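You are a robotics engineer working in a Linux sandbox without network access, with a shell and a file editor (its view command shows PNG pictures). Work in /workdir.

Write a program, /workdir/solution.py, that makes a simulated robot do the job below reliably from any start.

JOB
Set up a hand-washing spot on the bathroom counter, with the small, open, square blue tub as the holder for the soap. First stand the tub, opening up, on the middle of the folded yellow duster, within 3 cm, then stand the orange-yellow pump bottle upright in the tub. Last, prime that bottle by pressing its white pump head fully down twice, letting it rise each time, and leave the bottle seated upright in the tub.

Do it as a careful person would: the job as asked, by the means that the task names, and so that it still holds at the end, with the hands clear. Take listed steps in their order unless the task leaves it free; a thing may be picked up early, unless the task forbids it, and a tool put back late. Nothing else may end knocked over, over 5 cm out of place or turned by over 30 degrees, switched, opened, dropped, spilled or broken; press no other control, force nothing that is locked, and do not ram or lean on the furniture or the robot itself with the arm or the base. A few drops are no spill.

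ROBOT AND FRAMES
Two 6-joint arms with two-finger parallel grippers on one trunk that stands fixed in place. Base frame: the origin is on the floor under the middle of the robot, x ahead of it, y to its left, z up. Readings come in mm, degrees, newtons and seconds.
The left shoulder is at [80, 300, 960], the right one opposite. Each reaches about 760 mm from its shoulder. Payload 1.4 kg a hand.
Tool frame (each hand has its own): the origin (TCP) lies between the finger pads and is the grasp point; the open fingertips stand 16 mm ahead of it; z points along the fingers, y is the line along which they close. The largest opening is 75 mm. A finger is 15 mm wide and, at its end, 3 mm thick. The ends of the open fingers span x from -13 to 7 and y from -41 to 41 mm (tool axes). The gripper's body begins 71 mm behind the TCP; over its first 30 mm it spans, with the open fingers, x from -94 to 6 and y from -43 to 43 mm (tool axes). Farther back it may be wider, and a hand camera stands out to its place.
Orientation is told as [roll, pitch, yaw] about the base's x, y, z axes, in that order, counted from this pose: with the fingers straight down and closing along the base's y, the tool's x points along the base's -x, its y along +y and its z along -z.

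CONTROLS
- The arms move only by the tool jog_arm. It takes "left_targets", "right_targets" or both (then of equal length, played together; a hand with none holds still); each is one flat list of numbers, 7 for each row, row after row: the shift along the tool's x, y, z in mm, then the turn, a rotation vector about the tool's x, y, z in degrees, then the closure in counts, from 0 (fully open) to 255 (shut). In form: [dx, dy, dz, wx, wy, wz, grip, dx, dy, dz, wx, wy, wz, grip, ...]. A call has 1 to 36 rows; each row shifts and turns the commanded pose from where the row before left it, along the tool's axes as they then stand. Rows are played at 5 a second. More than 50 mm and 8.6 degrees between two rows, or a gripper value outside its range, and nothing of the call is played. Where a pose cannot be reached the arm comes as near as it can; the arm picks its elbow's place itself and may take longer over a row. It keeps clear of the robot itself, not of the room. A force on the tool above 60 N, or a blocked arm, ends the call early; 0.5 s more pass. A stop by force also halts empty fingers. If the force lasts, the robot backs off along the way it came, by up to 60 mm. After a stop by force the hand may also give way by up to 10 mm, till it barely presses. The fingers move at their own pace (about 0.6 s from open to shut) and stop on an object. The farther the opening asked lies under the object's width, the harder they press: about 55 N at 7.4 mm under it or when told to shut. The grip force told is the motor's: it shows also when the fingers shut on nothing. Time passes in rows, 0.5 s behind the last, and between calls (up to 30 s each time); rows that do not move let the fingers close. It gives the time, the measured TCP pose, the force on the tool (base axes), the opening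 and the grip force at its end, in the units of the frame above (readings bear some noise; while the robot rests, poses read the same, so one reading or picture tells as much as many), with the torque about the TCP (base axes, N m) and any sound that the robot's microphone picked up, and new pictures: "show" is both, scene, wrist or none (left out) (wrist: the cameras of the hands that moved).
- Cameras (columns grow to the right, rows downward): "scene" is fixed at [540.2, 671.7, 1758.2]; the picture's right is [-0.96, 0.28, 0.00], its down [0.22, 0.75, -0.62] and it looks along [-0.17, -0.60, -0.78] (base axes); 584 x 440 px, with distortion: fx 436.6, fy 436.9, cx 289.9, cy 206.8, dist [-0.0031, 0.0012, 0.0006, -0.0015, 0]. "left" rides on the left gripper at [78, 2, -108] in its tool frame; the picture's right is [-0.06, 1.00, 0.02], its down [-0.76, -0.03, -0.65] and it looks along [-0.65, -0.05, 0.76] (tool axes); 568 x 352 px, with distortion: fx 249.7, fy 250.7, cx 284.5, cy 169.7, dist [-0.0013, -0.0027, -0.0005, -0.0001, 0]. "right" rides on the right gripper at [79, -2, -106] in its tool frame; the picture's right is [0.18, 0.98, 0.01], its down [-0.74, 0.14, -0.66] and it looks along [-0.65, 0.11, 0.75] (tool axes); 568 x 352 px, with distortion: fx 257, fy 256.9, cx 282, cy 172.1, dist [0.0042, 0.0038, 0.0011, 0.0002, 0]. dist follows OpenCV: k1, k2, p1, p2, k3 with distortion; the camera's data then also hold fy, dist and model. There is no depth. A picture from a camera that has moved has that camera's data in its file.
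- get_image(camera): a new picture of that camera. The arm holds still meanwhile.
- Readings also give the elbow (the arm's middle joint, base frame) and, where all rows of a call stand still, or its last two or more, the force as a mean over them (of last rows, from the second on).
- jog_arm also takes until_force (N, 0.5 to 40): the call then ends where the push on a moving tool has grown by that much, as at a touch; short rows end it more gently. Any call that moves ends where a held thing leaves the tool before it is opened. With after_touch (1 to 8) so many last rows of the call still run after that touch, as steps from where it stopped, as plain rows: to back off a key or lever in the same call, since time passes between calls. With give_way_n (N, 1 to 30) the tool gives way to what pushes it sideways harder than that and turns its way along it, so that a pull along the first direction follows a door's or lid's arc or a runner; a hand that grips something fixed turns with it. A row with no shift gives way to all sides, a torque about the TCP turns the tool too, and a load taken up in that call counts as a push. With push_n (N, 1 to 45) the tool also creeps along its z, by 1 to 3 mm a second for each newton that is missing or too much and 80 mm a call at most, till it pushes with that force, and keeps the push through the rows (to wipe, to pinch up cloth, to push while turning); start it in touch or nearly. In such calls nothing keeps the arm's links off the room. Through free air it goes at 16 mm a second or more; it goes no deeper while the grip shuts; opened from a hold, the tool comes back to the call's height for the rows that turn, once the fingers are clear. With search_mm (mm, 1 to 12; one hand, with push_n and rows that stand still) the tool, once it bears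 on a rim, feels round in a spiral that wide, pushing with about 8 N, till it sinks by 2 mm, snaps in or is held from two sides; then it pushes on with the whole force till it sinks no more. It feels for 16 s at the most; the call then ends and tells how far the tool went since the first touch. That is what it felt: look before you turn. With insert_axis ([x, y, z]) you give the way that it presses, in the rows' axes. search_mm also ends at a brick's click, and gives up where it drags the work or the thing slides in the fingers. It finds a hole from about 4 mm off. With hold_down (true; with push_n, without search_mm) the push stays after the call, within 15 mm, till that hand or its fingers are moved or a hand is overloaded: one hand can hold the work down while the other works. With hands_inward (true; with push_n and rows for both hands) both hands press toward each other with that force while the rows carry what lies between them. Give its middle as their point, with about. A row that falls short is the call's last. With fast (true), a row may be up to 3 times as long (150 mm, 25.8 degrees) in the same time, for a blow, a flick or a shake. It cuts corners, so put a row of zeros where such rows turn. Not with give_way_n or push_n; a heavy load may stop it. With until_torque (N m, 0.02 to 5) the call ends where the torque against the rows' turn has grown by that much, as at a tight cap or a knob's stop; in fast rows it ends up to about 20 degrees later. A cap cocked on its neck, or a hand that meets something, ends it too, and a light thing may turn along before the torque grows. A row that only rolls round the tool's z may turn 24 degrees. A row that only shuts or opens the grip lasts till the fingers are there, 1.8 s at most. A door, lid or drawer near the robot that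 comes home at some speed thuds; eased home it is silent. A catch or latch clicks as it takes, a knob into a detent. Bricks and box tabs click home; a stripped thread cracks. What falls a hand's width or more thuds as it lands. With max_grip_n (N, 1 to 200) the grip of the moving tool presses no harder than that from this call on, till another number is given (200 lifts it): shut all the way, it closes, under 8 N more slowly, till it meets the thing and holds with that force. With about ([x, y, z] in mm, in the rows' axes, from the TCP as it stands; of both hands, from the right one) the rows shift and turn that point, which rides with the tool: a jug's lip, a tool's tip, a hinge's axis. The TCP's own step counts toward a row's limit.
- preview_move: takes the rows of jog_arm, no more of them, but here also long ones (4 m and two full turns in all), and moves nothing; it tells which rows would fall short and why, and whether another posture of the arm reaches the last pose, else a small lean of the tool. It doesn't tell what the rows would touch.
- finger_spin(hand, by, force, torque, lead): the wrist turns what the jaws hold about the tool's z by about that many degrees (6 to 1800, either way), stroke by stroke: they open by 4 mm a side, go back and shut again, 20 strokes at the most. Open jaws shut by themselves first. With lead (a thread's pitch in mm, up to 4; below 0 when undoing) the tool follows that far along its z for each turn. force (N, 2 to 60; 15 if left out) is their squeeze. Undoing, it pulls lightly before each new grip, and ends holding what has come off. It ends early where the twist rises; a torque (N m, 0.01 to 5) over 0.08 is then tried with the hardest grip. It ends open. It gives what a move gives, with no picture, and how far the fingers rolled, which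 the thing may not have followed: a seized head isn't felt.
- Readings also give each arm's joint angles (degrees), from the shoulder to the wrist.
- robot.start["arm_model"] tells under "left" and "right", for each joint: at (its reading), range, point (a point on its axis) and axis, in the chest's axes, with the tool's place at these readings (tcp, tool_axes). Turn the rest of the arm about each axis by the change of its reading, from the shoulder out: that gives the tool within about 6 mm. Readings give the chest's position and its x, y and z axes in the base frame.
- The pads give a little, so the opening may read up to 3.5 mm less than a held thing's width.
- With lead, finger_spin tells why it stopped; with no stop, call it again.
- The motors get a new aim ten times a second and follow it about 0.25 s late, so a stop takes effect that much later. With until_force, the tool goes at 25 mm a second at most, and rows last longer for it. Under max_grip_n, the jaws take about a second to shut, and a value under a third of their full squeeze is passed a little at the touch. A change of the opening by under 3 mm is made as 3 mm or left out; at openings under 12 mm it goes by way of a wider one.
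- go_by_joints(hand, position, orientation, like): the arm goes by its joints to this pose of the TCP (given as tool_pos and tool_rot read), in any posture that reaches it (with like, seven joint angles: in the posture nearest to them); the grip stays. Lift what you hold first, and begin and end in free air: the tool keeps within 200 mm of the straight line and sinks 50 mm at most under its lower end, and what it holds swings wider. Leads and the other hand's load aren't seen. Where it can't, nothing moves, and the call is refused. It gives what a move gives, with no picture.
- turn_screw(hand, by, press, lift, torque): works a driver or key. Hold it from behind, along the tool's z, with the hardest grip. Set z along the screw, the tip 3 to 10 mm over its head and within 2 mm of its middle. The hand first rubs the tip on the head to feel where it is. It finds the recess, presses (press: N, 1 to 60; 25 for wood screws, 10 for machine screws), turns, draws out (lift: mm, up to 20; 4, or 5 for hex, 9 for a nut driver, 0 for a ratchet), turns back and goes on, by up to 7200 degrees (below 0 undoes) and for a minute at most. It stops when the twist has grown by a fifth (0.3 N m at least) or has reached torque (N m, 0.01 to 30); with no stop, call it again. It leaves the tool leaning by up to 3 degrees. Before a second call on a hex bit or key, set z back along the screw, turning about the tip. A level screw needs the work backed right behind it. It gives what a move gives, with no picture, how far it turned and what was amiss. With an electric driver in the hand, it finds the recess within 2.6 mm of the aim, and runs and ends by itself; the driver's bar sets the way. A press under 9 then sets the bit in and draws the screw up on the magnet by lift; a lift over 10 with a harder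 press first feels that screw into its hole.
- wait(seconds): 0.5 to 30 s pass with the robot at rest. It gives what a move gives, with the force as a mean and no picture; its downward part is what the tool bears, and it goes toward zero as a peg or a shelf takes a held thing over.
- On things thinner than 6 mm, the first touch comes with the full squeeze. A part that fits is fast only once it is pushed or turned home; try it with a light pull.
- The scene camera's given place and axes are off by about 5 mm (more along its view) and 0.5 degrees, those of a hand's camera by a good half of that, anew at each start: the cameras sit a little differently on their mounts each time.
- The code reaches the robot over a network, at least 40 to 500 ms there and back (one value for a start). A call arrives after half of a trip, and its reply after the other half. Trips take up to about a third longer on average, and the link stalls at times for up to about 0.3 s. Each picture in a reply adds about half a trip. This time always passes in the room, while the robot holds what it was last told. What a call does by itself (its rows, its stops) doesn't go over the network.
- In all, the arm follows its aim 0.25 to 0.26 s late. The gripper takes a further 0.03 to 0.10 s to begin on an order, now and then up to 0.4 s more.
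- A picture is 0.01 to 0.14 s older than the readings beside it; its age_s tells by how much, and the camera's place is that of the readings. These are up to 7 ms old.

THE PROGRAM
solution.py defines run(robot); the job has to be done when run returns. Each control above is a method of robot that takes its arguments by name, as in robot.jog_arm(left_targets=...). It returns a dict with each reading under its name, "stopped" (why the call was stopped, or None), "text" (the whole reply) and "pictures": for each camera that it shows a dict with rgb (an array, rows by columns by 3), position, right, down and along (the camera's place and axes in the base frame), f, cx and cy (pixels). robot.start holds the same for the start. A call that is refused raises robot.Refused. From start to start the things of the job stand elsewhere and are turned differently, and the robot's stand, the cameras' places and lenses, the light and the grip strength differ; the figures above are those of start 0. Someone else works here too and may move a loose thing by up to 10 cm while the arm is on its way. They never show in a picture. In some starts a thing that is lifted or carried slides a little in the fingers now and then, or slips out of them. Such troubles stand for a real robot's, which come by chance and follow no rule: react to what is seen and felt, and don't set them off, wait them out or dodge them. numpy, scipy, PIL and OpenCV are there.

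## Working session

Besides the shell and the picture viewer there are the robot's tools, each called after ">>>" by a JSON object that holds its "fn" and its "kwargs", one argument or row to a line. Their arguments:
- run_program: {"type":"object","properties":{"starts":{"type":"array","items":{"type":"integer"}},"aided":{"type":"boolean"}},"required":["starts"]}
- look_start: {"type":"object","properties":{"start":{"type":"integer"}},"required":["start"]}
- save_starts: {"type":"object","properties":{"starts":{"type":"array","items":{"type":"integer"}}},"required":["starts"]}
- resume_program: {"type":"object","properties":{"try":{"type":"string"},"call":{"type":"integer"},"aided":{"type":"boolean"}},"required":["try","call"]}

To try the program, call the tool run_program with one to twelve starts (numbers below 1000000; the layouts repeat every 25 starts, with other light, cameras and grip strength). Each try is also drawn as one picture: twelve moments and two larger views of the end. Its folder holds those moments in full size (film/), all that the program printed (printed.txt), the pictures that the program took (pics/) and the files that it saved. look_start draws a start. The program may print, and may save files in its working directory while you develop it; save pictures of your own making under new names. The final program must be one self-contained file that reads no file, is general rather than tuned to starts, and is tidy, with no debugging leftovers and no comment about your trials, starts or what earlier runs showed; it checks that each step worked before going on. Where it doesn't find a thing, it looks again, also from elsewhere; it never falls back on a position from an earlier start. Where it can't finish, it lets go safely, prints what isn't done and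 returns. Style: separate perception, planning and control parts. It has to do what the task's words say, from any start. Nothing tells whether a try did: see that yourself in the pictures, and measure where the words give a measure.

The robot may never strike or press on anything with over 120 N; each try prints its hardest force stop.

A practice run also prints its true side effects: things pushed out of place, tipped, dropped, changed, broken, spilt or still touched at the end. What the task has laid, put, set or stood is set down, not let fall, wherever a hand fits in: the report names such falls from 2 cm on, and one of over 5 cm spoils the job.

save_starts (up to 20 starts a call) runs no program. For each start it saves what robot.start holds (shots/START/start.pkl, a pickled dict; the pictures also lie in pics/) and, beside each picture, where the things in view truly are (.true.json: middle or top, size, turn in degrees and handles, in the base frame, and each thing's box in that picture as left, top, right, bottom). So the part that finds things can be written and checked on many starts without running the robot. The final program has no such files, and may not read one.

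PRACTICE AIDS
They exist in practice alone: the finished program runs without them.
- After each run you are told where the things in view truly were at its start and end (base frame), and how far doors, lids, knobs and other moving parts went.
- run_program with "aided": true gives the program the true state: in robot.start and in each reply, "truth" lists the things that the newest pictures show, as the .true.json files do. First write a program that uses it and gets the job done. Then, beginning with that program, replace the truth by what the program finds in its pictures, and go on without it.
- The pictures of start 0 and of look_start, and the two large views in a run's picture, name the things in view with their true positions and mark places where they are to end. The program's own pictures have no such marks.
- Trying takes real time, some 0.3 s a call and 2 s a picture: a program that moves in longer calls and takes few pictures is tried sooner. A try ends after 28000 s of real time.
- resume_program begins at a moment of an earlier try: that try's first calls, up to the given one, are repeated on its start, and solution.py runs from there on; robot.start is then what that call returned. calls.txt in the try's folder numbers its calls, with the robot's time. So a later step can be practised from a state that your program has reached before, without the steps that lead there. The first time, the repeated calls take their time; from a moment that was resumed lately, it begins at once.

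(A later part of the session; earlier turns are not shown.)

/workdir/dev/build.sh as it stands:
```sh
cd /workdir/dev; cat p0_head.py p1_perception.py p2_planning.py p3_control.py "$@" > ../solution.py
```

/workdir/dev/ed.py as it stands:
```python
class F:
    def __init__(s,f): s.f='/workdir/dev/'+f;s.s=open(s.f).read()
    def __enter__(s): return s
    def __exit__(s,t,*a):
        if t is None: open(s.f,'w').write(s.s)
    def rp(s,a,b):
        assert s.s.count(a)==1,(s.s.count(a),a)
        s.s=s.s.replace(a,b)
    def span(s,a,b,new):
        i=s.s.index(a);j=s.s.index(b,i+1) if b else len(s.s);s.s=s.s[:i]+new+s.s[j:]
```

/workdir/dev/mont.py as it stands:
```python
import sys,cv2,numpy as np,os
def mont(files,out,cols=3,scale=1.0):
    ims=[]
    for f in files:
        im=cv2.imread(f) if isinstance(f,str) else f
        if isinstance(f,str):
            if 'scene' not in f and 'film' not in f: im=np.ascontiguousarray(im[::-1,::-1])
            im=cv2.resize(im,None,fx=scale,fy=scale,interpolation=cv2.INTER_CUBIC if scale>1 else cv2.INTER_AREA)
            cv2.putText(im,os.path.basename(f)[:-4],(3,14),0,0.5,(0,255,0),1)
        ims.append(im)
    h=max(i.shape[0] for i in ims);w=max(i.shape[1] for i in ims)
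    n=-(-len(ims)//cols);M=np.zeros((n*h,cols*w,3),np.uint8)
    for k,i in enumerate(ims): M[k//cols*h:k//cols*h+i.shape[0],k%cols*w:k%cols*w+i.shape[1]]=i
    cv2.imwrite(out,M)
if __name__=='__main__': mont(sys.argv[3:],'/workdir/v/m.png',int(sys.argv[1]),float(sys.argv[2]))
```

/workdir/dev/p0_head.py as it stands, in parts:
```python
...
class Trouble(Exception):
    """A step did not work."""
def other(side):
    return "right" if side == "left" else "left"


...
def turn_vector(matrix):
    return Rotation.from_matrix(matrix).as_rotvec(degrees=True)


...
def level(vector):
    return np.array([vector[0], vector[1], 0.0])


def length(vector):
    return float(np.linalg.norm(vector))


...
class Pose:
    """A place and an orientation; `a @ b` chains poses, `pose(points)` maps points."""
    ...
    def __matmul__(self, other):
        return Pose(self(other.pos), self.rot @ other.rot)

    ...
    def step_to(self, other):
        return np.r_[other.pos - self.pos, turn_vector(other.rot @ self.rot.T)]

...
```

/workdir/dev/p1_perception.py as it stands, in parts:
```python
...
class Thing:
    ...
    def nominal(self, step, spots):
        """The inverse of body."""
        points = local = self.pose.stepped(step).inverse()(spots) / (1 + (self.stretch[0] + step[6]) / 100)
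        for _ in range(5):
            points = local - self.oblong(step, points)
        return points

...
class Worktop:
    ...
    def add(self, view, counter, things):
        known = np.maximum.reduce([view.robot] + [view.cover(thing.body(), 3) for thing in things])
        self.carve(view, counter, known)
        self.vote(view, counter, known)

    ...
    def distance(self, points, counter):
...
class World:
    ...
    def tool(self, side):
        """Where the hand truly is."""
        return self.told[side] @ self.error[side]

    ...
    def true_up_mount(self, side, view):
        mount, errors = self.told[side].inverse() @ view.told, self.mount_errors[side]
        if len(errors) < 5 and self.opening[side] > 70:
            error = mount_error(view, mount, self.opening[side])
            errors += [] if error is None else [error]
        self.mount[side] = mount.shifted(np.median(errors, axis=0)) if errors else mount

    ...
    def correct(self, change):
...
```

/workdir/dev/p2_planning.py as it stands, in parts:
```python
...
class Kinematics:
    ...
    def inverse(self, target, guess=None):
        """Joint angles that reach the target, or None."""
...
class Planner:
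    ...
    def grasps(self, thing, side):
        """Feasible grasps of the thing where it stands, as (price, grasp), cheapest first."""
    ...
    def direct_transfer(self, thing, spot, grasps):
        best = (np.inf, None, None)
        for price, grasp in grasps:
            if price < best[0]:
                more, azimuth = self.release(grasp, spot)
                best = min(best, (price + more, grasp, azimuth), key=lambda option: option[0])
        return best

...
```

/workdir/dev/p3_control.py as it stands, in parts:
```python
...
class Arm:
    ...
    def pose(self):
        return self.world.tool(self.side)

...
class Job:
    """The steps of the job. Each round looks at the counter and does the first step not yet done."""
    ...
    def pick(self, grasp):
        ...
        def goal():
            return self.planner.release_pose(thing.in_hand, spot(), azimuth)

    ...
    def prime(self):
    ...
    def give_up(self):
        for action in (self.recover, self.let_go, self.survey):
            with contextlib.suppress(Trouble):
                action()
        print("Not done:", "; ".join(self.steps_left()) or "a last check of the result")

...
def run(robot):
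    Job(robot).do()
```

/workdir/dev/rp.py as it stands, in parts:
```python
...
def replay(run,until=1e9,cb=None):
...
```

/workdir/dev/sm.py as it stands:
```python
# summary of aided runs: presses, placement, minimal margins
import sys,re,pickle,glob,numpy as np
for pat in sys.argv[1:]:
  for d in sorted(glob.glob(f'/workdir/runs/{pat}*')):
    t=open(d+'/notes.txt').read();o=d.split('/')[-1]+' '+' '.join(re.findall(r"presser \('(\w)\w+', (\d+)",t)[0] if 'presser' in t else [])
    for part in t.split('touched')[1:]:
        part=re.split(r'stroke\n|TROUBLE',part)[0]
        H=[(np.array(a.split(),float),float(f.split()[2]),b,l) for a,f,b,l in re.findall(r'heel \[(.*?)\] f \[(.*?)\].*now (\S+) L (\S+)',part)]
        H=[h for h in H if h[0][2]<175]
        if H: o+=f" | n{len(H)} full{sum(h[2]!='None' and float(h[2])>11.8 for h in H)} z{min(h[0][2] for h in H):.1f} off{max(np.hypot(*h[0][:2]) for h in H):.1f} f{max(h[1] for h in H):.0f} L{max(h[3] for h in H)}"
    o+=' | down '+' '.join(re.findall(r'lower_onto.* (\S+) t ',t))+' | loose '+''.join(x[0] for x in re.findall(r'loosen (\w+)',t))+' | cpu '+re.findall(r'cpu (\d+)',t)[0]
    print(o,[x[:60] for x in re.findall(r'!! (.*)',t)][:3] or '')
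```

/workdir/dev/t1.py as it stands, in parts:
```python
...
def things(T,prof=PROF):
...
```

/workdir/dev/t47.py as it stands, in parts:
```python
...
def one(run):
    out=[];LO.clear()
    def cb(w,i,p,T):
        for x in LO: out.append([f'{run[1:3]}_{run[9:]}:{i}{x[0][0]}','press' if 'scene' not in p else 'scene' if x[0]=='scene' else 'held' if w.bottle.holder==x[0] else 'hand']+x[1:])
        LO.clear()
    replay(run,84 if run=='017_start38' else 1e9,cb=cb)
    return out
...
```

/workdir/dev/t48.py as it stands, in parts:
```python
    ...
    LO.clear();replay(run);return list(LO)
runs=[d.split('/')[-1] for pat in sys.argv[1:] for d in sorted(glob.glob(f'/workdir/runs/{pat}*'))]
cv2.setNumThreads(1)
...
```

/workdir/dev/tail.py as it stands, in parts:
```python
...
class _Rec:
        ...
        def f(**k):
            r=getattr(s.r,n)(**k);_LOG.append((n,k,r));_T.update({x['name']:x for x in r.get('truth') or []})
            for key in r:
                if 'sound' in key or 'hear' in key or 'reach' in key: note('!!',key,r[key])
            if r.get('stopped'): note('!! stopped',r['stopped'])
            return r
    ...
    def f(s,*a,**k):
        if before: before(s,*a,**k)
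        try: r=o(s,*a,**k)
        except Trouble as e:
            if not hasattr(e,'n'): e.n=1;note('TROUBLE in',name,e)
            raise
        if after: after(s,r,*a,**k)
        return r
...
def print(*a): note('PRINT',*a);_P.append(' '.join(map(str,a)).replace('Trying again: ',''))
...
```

View /workdir/v/m.png

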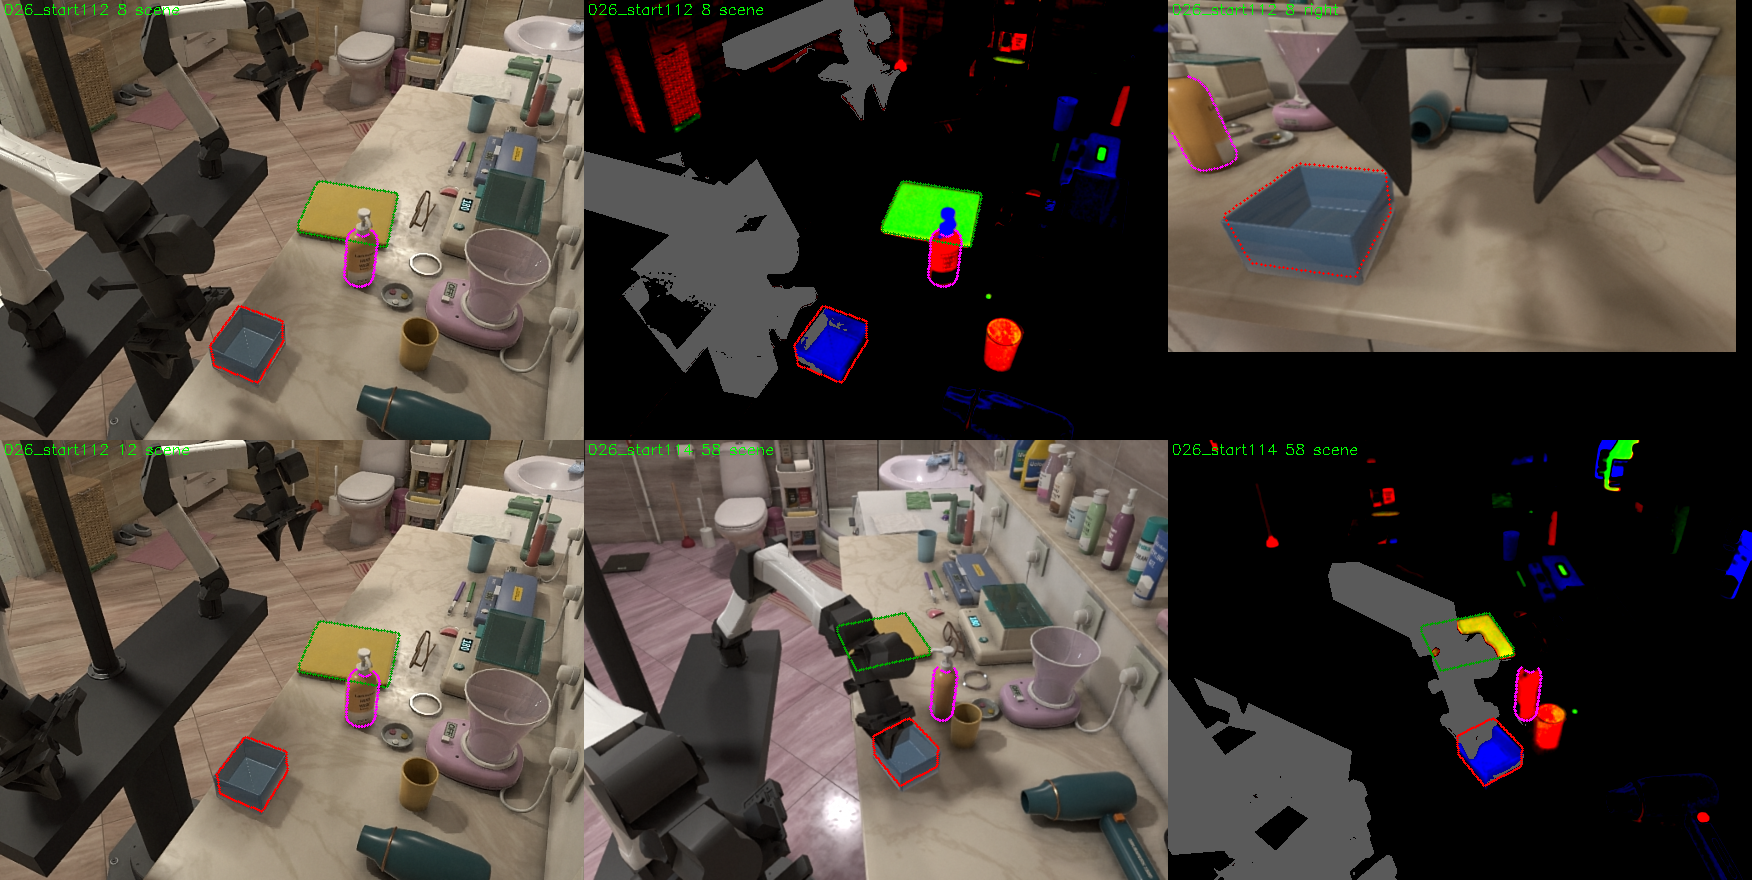

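```bash
cd /workdir/dev && cat > t49.py <<'E'
from rp import *
import glob
from multiprocessing import Pool
def one(run):
    out=[];cnt={}
    def cb(w,i,p,T):
        for t in(w.tub,w.bottle):
            if t.holder:
                cnt[t.name]=cnt.get(t.name,0)+1
                q=t.nominal(np.zeros(9),w.tool(t.holder).pos)
                d=np.array([q[0],q[1],q[2]-86]) if t is w.bottle else np.array([min(abs(q[:2])),max(abs(q[:2]))-45.8,q[2]-37])
                out.append((t.name,cnt[t.name]==1,length(d),f'{run[1:3]}_{run[9:]}:{i}{d.round().astype(int).tolist()}'))
            else: cnt[t.name]=0
    replay(run,84 if run=='017_start38' else 1e9,cb=cb)
    return out
runs=[d.split('/')[-1] for pat in sys.argv[1:] for d in sorted(glob.glob(f'/workdir/runs/{pat}*'))]
cv2.setNumThreads(1)
with Pool(2) as p: R=sum(p.map(one,runs,1),[])
for n in('tub','bottle'):
    for first in(1,0):
        a=sorted([r[2:] for r in R if r[:2]==(n,first)])[::-1];print(n,first,len(a),np.percentile([x[0] for x in a],(50,75,90)),' '.join(x[1].replace(' ','') for x in a[:8]))
E
OMP_NUM_THREADS=1 python t49.py 017 018 020 023 024 026
```

```text
tub 1 86 [3.  3.9 5.2] 26_114:58[0,-1,27] 26_111:71[5,1,-6] 17_33:25[2,-4,-5] 23_100:22[1,4,-5] 23_85:23[4,5,0] 24_102:36[3,3,4] 26_112:29[6,0,1] 20_64:55[1,2,-5]
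tub 0 151 [3.6 5.  6.7] 26_114:62[1,-1,27] 23_84:65[1,1,13] 23_84:72[1,1,13] 26_112:39[8,-1,5] 26_112:33[8,-2,4] 23_100:26[3,5,-6] 23_85:27[2,7,0] 26_111:75[4,3,-6]
bottle 1 57 [1.6 2.7 3.5] 17_38:71[-10,-36,-1] 20_78:163[-6,0,-1] 23_88:63[1,-1,-5] 17_37:123[4,3,2] 17_50:100[-3,0,-3] 23_100:91[2,-2,3] 23_82:53[0,-1,3] 26_109:97[-2,1,-3]
bottle 0 77 [2.1 3.3 5. ] 17_38:79[-26,-18,-3] 17_38:83[-26,-18,-3] 17_38:75[-25,-18,-3] 20_77:155[1,-1,6] 20_78:167[-6,1,-1] 17_37:132[4,4,2] 20_77:150[2,-1,5] 17_37:127[4,4,2]
```

```bash
cd /workdir/dev && python - <<'E'
from ed import F
with F('p3_control.py') as f:
    f.rp('if not grasp.wall and length(level(thing.in_hand.inverse().pos)) > 15:','if length(grasp.pose().pos - arm.pose.pos) > 16:')
E
sh build.sh tail.py
```

```text
(no output)
```

>>> {"fn": "run_program", "kwargs": {
  "starts": [114],
  "aided": true
}}

```text
start 114: the program ran to its end; ended at 265 s after 196 calls; force stops 0; side effects: none; picture: runs/027_start114/film.png
truly, at the start (base frame, mm): detergent cup middle [546.0, -213.0, 904.0], turned 168.0 degrees; folded duster middle [442.0, 311.0, 886.0]; hand wash pump bottle middle [550.0, 49.0, 944.0], turned -109.0 degrees; washer cup top [546.0, -213.0, 880.0], turned 168.0 degrees; hand wash pump bottle pump middle [545.0, 50.0, 1040.0], slid to -0.0 (shut 0.0, open 12.0); spectacles middle [631.0, 288.0, 897.0], turned -89.0 degrees; dental retainer middle [602.0, 451.0, 881.0], turned 30.0 degrees; rinsing cup middle [578.0, -37.0, 914.0], turned -36.0 degrees; silver bangle middle [649.0, 143.0, 880.0], turned 1.0 degrees; ultrasonic cleaner start button middle [689.0, 244.0, 923.0], slid to -0.0 (shut 0.0, open 3.0); counter top right drawer middle [598.0, -513.0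, 707.0], slid to 0.0 (shut 0.0, open 391.0); tablet middle [642.0, 54.0, 882.0], turned 1.0 degrees; pill dish middle [642.0, 41.0, 882.0], turned 1.0 degrees; counter left door middle [401.0, 263.0, 464.0], turned to 0.0 degrees (shut 0.0, open 105.0); toothbrush middle [618.0, 597.0, 884.0], turned -91.0 degrees; tablet middle [654.0, 33.0, 882.0], turned 109.0 degrees
truly, at the end (base frame, mm): detergent cup middle [444.0, 313.0, 916.0], turned -87.0 degrees; folded duster middle [443.0, 311.0, 885.0]; hand wash pump bottle middle [444.0, 313.0, 961.0], turned -77.0 degrees; washer cup top [444.0, 313.0, 893.0], turned -87.0 degrees; hand wash pump bottle pump middle [439.0, 312.0, 1056.0], slid to -0.0 (shut 0.0, open 12.0); dental retainer middle [602.0, 451.0, 881.0], turned 30.0 degrees; spectacles middle [631.0, 288.0, 897.0], turned -89.0 degrees; toothbrush middle [618.0, 597.0, 884.0], turned -91.0 degrees
truly, parts that move: hand wash pump bottle pump slides from 0 (shut) to 12 (open) mm: -0 at the start, -0 to 12 on the way, -0 at the end; ultrasonic cleaner start button slides from 0 (shut) to 3 (open) mm: -0 at the start, -0 to -0 on the way, -0 at the end; counter top right drawer slides from 0 (shut) to 391 (open) mm: 0 at the start, 0 to 0 on the way, 0 at the end; counter left door turns from 0 (shut) to 105 (open) degrees: 0 at the start, 0 to 0 on the way, 0 at the end; hair dryer switch slides from 0 (shut) to 18 (open) mm: 0 at the start, 0 to 0 on the way, 0 at the end; facial steamer switch slides from 0 (shut) to 12 (open) mm: 0 at the start, 0 to 0 on the way, 0 at the end; straightener jaw turns from 0 (shut) to 10 (open) degrees: -0 at the start, -0 to -0 on the way, -0 at the end; ultrasonic cleaner lid turns from 0 (shut) to 98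 (open) degrees: -0 at the start, -0 to -0 on the way, -0 at the end
the tub is not where it was x1 / Done. x1
```

```bash
cd /workdir/dev && cat > inj3.py <<'E'

_pk=Job.pick;_once=set()
def _f(s,grasp):
    _pk(s,grasp)
    if grasp.thing.name not in _once: _once.add(grasp.thing.name);raise Trouble('injected')
Job.pick=_f
E
sh build.sh tail.py inj3.py
```

```text
(no output)
```

>>> {"fn": "run_program", "kwargs": {
  "starts": [125,139],
  "aided": true
}}

```text
start 125: the program ran to its end; ended at 249 s after 266 calls; force stops 0; side effects: none; picture: runs/028_start125/film.png
truly, at the start (base frame, mm): detergent cup middle [473.0, -276.0, 906.0], turned 122.0 degrees; folded duster middle [488.0, 288.0, 888.0]; hand wash pump bottle middle [537.0, 19.0, 946.0], turned -59.0 degrees; hand wash pump bottle pump middle [532.0, 16.0, 1042.0], slid to -0.0 (shut 0.0, open 12.0); spectacles middle [657.0, 226.0, 899.0], turned -107.0 degrees; dental retainer middle [666.0, 403.0, 883.0], turned -12.0 degrees; tablet middle [608.0, -20.0, 884.0], turned -123.0 degrees; counter top right drawer middle [579.0, -560.0, 709.0], slid to 0.0 (shut 0.0, open 391.0); tablet middle [631.0, -24.0, 884.0], turned 93.0 degrees; pill dish middle [622.0, -13.0, 884.0], turned -15.0 degrees; rinsing cup middle [706.0, -135.0, 916.0], turned -50.0 degrees; silver bangle middle [690.0, 89.0, 882.0], turned -4.0 degrees; tablet middle [625.0, -1.0, 884.0], turned -15.0 degrees; ultrasonic cleaner start button middle [739.0, 186.0, 925.0], slid to -0.0 (shut 0.0, open 3.0)
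truly, at the end (base frame, mm): detergent cup middle [486.0, 287.0, 918.0], turned -179.0 degrees; folded duster middle [487.0, 288.0, 886.0]; hand wash pump bottle middle [486.0, 288.0, 962.0], turned -30.0 degrees; washer cup top [486.0, 287.0, 894.0], turned -179.0 degrees; hand wash pump bottle pump middle [483.0, 284.0, 1058.0], slid to -0.0 (shut 0.0, open 12.0); dental retainer middle [666.0, 403.0, 883.0], turned -12.0 degrees; spectacles middle [657.0, 226.0, 899.0], turned -107.0 degrees
truly, parts that move: hand wash pump bottle pump slides from 0 (shut) to 12 (open) mm: -0 at the start, -0 to 12 on the way, -0 at the end; counter top right drawer slides from 0 (shut) to 391 (open) mm: 0 at the start, 0 to 0 on the way, 0 at the end; ultrasonic cleaner start button slides from 0 (shut) to 3 (open) mm: -0 at the start, -0 to -0 on the way, -0 at the end; hair dryer switch slides from 0 (shut) to 18 (open) mm: 0 at the start, 0 to 0 on the way, 0 at the end; straightener jaw turns from 0 (shut) to 10 (open) degrees: -0 at the start, -0 to -0 on the way, -0 at the end; facial steamer switch slides from 0 (shut) to 12 (open) mm: 0 at the start, 0 to 0 on the way, 0 at the end; ultrasonic cleaner lid turns from 0 (shut) to 98 (open) degrees: -0 at the start, -0 to -0 on the way, -0 at the end; ultraviolet steriliser start button slides from 0 (shut) to 3 (open) mm: -0 at the start, -0 to -0 on the way, -0 at the end
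injected x2 / Done. x1

start 139: the program ran to its end; ended at 284 s after 256 calls; force stops 0; side effects: none; picture: runs/028_start139/film.png
truly, at the start (base frame, mm): detergent cup middle [546.0, -213.0, 904.0], turned 168.0 degrees; folded duster middle [442.0, 311.0, 886.0]; hand wash pump bottle middle [550.0, 49.0, 944.0], turned -109.0 degrees; washer cup top [546.0, -213.0, 880.0], turned 168.0 degrees; hand wash pump bottle pump middle [545.0, 50.0, 1040.0], slid to -0.0 (shut 0.0, open 12.0); spectacles middle [631.0, 288.0, 897.0], turned -89.0 degrees; dental retainer middle [602.0, 451.0, 881.0], turned 30.0 degrees; rinsing cup middle [578.0, -37.0, 914.0], turned -36.0 degrees; silver bangle middle [649.0, 143.0, 880.0], turned 1.0 degrees; ultrasonic cleaner start button middle [689.0, 244.0, 923.0], slid to -0.0 (shut 0.0, open 3.0); counter top right drawer middle [598.0, -513.0, 707.0], slid to 0.0 (shut 0.0, open 391.0); pill dish middle [642.0, 41.0, 882.0], turned 1.0 degrees; counter left door middle [401.0, 263.0, 464.0], turned to 0.0 degrees (shut 0.0, open 105.0); toothbrush middle [618.0, 597.0, 884.0], turned -91.0 degrees
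truly, at the end (base frame, mm): detergent cup middle [449.0, 309.0, 916.0], turned -89.0 degrees; folded duster middle [442.0, 311.0, 884.0]; hand wash pump bottle middle [448.0, 306.0, 960.0], turned -80.0 degrees; washer cup top [449.0, 309.0, 892.0], turned -89.0 degrees; hand wash pump bottle pump middle [443.0, 305.0, 1056.0], slid to -0.0 (shut 0.0, open 12.0); dental retainer middle [602.0, 451.0, 881.0], turned 30.0 degrees; spectacles middle [631.0, 288.0, 897.0], turned -89.0 degrees; toothbrush middle [618.0, 597.0, 884.0], turned -91.0 degrees
truly, parts that move: hand wash pump bottle pump slides from 0 (shut) to 12 (open) mm: -0 at the start, -0 to 12 on the way, -0 at the end; ultrasonic cleaner start button slides from 0 (shut) to 3 (open) mm: -0 at the start, -0 to -0 on the way, -0 at the end; counter top right drawer slides from 0 (shut) to 391 (open) mm: 0 at the start, 0 to 0 on the way, 0 at the end; counter left door turns from 0 (shut) to 105 (open) degrees: 0 at the start, 0 to 0 on the way, 0 at the end; hair dryer switch slides from 0 (shut) to 18 (open) mm: 0 at the start, 0 to 0 on the way, 0 at the end; facial steamer switch slides from 0 (shut) to 12 (open) mm: 0 at the start, 0 to 0 on the way, 0 at the end; ultrasonic cleaner lid turns from 0 (shut) to 98 (open) degrees: -0 at the start, -0 to -0 on the way, -0 at the end; ultraviolet steriliser start button slides from 0 (shut) to 3 (open) mm: -0 at the start, -0 to -0 on the way, -0 at the end
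the tub is not where it was x1 / injected x2 / Done. x1
```

```bash
cd /workdir/dev && python sm.py 028 && python - <<'E'
from ed import F
with F('p0_head.py') as f:
    f.rp('''Lengths are in mm,''','''Perception fits the things' outlines to the pictures and tracks them together with the hands.
Planning chooses grasps, places and routes. Control carries out the steps and checks each one.
Lengths are in mm,''')
    f.rp('''    def __matmul__(self, other):
        return Pose(self(other.pos), self.rot @ other.rot)''','''    def __matmul__(self, inner):
        return Pose(self(inner.pos), self.rot @ inner.rot)''')
    f.rp('''    def step_to(self, other):
        return np.r_[other.pos - self.pos, turn_vector(other.rot @ self.rot.T)]''','''    def step_to(self, goal):
        return np.r_[goal.pos - self.pos, turn_vector(goal.rot @ self.rot.T)]''')
with F('p1_perception.py') as f:
    f.rp('''    def true_up_mount(self, side, view):
''','''    def true_up_mount(self, side, view):
        """Refine a hand camera's place on its hand from the first pictures with the fingers wide open."""
''')
    f.rp('''    def correct(self, change):
''','''    def correct(self, change):
        """Apply a change of the whole state."""
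''')
    f.rp('''    def distance(self, points, counter):
''','''    def distance(self, points, counter):
        """Distance of points from the mapped clutter."""
''')
    f.rp('''    def add(self, view, counter, things):
''','''    def add(self, view, counter, things):
        """Take in a view, leaving out the robot and these things."""
''')
with F('p2_planning.py') as f:
    f.rp('''    def direct_transfer(self, thing, spot, grasps):
        best''','''    def direct_transfer(self, spot, grasps):
        """The best of these grasps for a carry straight to the spot, as (price, grasp, azimuth)."""
        best''')
    f.rp('self.direct_transfer(thing, spot, grasps["left"]','self.direct_transfer(spot, grasps["left"]')
    f.rp('self.direct_transfer(thing, place,','self.direct_transfer(place,')
    f.rp('self.direct_transfer(thing, spot, self.grasps','self.direct_transfer(spot, self.grasps')
with F('p3_control.py') as f:
    f.rp('''    def pick(self, grasp):
''','''    def pick(self, grasp):
        """Close in on the thing in three stages, looking after each; then grip and lift it."""
''')
    f.rp('''    def prime(self):
''','''    def prime(self):
        """Bring a hand over the pump, make the strokes that are missing, and draw it back."""
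''')
    f.rp('''    def give_up(self):
''','''    def give_up(self):
        """Leave everything standing with the hands clear, and tell what is not done."""
''')
E
sh build.sh; cd /workdir; python - <<'E'
import ast
t=ast.parse(open('solution.py').read())
for fn in ast.walk(t):
    if isinstance(fn,ast.FunctionDef):
        used={n.id for n in ast.walk(fn) if isinstance(n,ast.Name) and isinstance(n.ctx,ast.Load)}
        st={n.id for n in ast.walk(fn) if isinstance(n,ast.Name) and isinstance(n.ctx,ast.Store)}|{a.arg for a in fn.args.args}
        u=st-used-{'self','_'}
        if u: print(fn.name,u)
E
grep -n "#" solution.py | grep -v "====" ; tail -5 solution.py
```

```text
028_start125 l 30 | n6 full3 z157.9 off3.0 f27 L2 | n6 full3 z157.8 off3.4 f24 L1 | down 3.0 1.3 2.1 -1.2 -0.7 | loose l | cpu 11 
028_start139 l 30 | n10 full3 z159.1 off2.1 f42 L1 | n10 full3 z158.8 off2.6 f45 L1 | down 2.7 4.4 0.0 -3.1 | loose t | cpu 13 
plain {'step', 'view'}
likeness {'step', 'view'}
recognised {'view'}
29:# Geometry
118:# Perception
121:# Nominal shapes; the actual size and proportions are estimated from the pictures.
430:    ENOUGH, ENOUGH_TO_SURPRISE = 22, 40  # matching points of the outline
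770:# Planning
776:# The heel of each hand: the straight front edge of a finger's base plate, between the open
777:# fingers. It is close to the soft wrist, which suits it for pressing the pump, and the pump's
778:# nozzle has room beside it whichever way it points.
794:    MOST_WIND_UP = 32.3  # an arm whose tool is turned farther from its command counts as blocked
795:    STIFFNESS = np.array([80, 80, 80, 10, 10, 10]) * 1000 * np.radians(1) ** 2  # N mm per square degree
1148:# Control
1276:    # ---- looking
1329:    # ---- carrying
1456:    # ---- priming
1532:    # ---- the whole job
        self.give_up()


def run(robot):
    Job(robot).do()
```

>>> {"fn": "run_program", "kwargs": {
  "starts": [126]
}}

```text
start 126: the program ran to its end; ended at 315 s after 204 calls; force stops 0; side effects: none; picture: runs/029_start126/film.png
truly, at the start (base frame, mm): detergent cup middle [584.0, -211.0, 899.0], turned -63.0 degrees; folded duster middle [479.0, 318.0, 881.0]; hand wash pump bottle middle [617.0, 157.0, 940.0], turned 111.0 degrees; hand wash pump bottle pump middle [622.0, 159.0, 1036.0], slid to -0.0 (shut 0.0, open 12.0); spectacles middle [647.0, 383.0, 893.0], turned -68.0 degrees; silver bangle middle [688.0, 225.0, 876.0], turned 12.0 degrees; counter top right drawer middle [726.0, -428.0, 703.0], slid to 0.0 (shut 0.0, open 391.0); dental retainer middle [637.0, 532.0, 876.0], turned -41.0 degrees; tablet middle [686.0, 122.0, 878.0], turned -125.0 degrees; rinsing cup middle [715.0, -14.0, 909.0], turned -9.0 degrees; tablet middle [705.0, 140.0, 878.0], turned -17.0 degrees; pill dish middle [701.0, 128.0, 877.0], turned -17.0 degrees; ultrasonic cleaner start button middle [748.0, 333.0, 919.0], slid to -0.0 (shut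 0.0, open 3.0); tablet middle [710.0, 117.0, 878.0], turned 91.0 degrees
truly, at the end (base frame, mm): detergent cup middle [481.0, 317.0, 912.0], turned 2.0 degrees; folded duster middle [479.0, 318.0, 880.0]; hand wash pump bottle middle [483.0, 320.0, 956.0], turned 122.0 degrees; washer cup top [481.0, 317.0, 888.0], turned 2.0 degrees; hand wash pump bottle pump middle [488.0, 323.0, 1052.0], slid to -0.0 (shut 0.0, open 12.0); spectacles middle [647.0, 383.0, 893.0], turned -68.0 degrees; dental retainer middle [637.0, 532.0, 876.0], turned -41.0 degrees; bath brush middle [424.0, -722.0, 1352.0], turned -174.0 degrees
truly, parts that move: hand wash pump bottle pump slides from 0 (shut) to 12 (open) mm: -0 at the start, -0 to 12 on the way, -0 at the end; counter top right drawer slides from 0 (shut) to 391 (open) mm: 0 at the start, 0 to 0 on the way, 0 at the end; ultrasonic cleaner start button slides from 0 (shut) to 3 (open) mm: -0 at the start, -0 to -0 on the way, -0 at the end; straightener jaw turns from 0 (shut) to 10 (open) degrees: -0 at the start, -0 to -0 on the way, -0 at the end; hair dryer switch slides from 0 (shut) to 18 (open) mm: 0 at the start, 0 to 0 on the way, 0 at the end; facial steamer switch slides from 0 (shut) to 12 (open) mm: 0 at the start, 0 to 0 on the way, 0 at the end; ultrasonic cleaner lid turns from 0 (shut) to 98 (open) degrees: -0 at the start, -0 to -0 on the way, -0 at the end
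Trying again: the tub is not where it was
Trying again: stopped in row 8 (left hand): the held thing left the tool
Done.
```

```bash
cd /workdir && wc solution.py && python -c "import ast;ast.parse(open('solution.py').read());print('ok')" && grep -n "open(\|pickle\|truth\|imwrite" solution.py; ls
```

```text
 1587  8636 76950 solution.py
ok
147:def in_the_open(hidden, pixels, normals):
422:        shoulder = (self.nominal(step, spots)[:, 2] > 102) & in_the_open(view.robot, pixels, normals)
440:            good &= in_the_open(hidden, edges, normals) & (plain | (reach <= 5))
450:        in_sight = good | (plain & in_the_open(hidden, pixels, normals))
dev
pics
runs
shots
solution.py
start0
v
```

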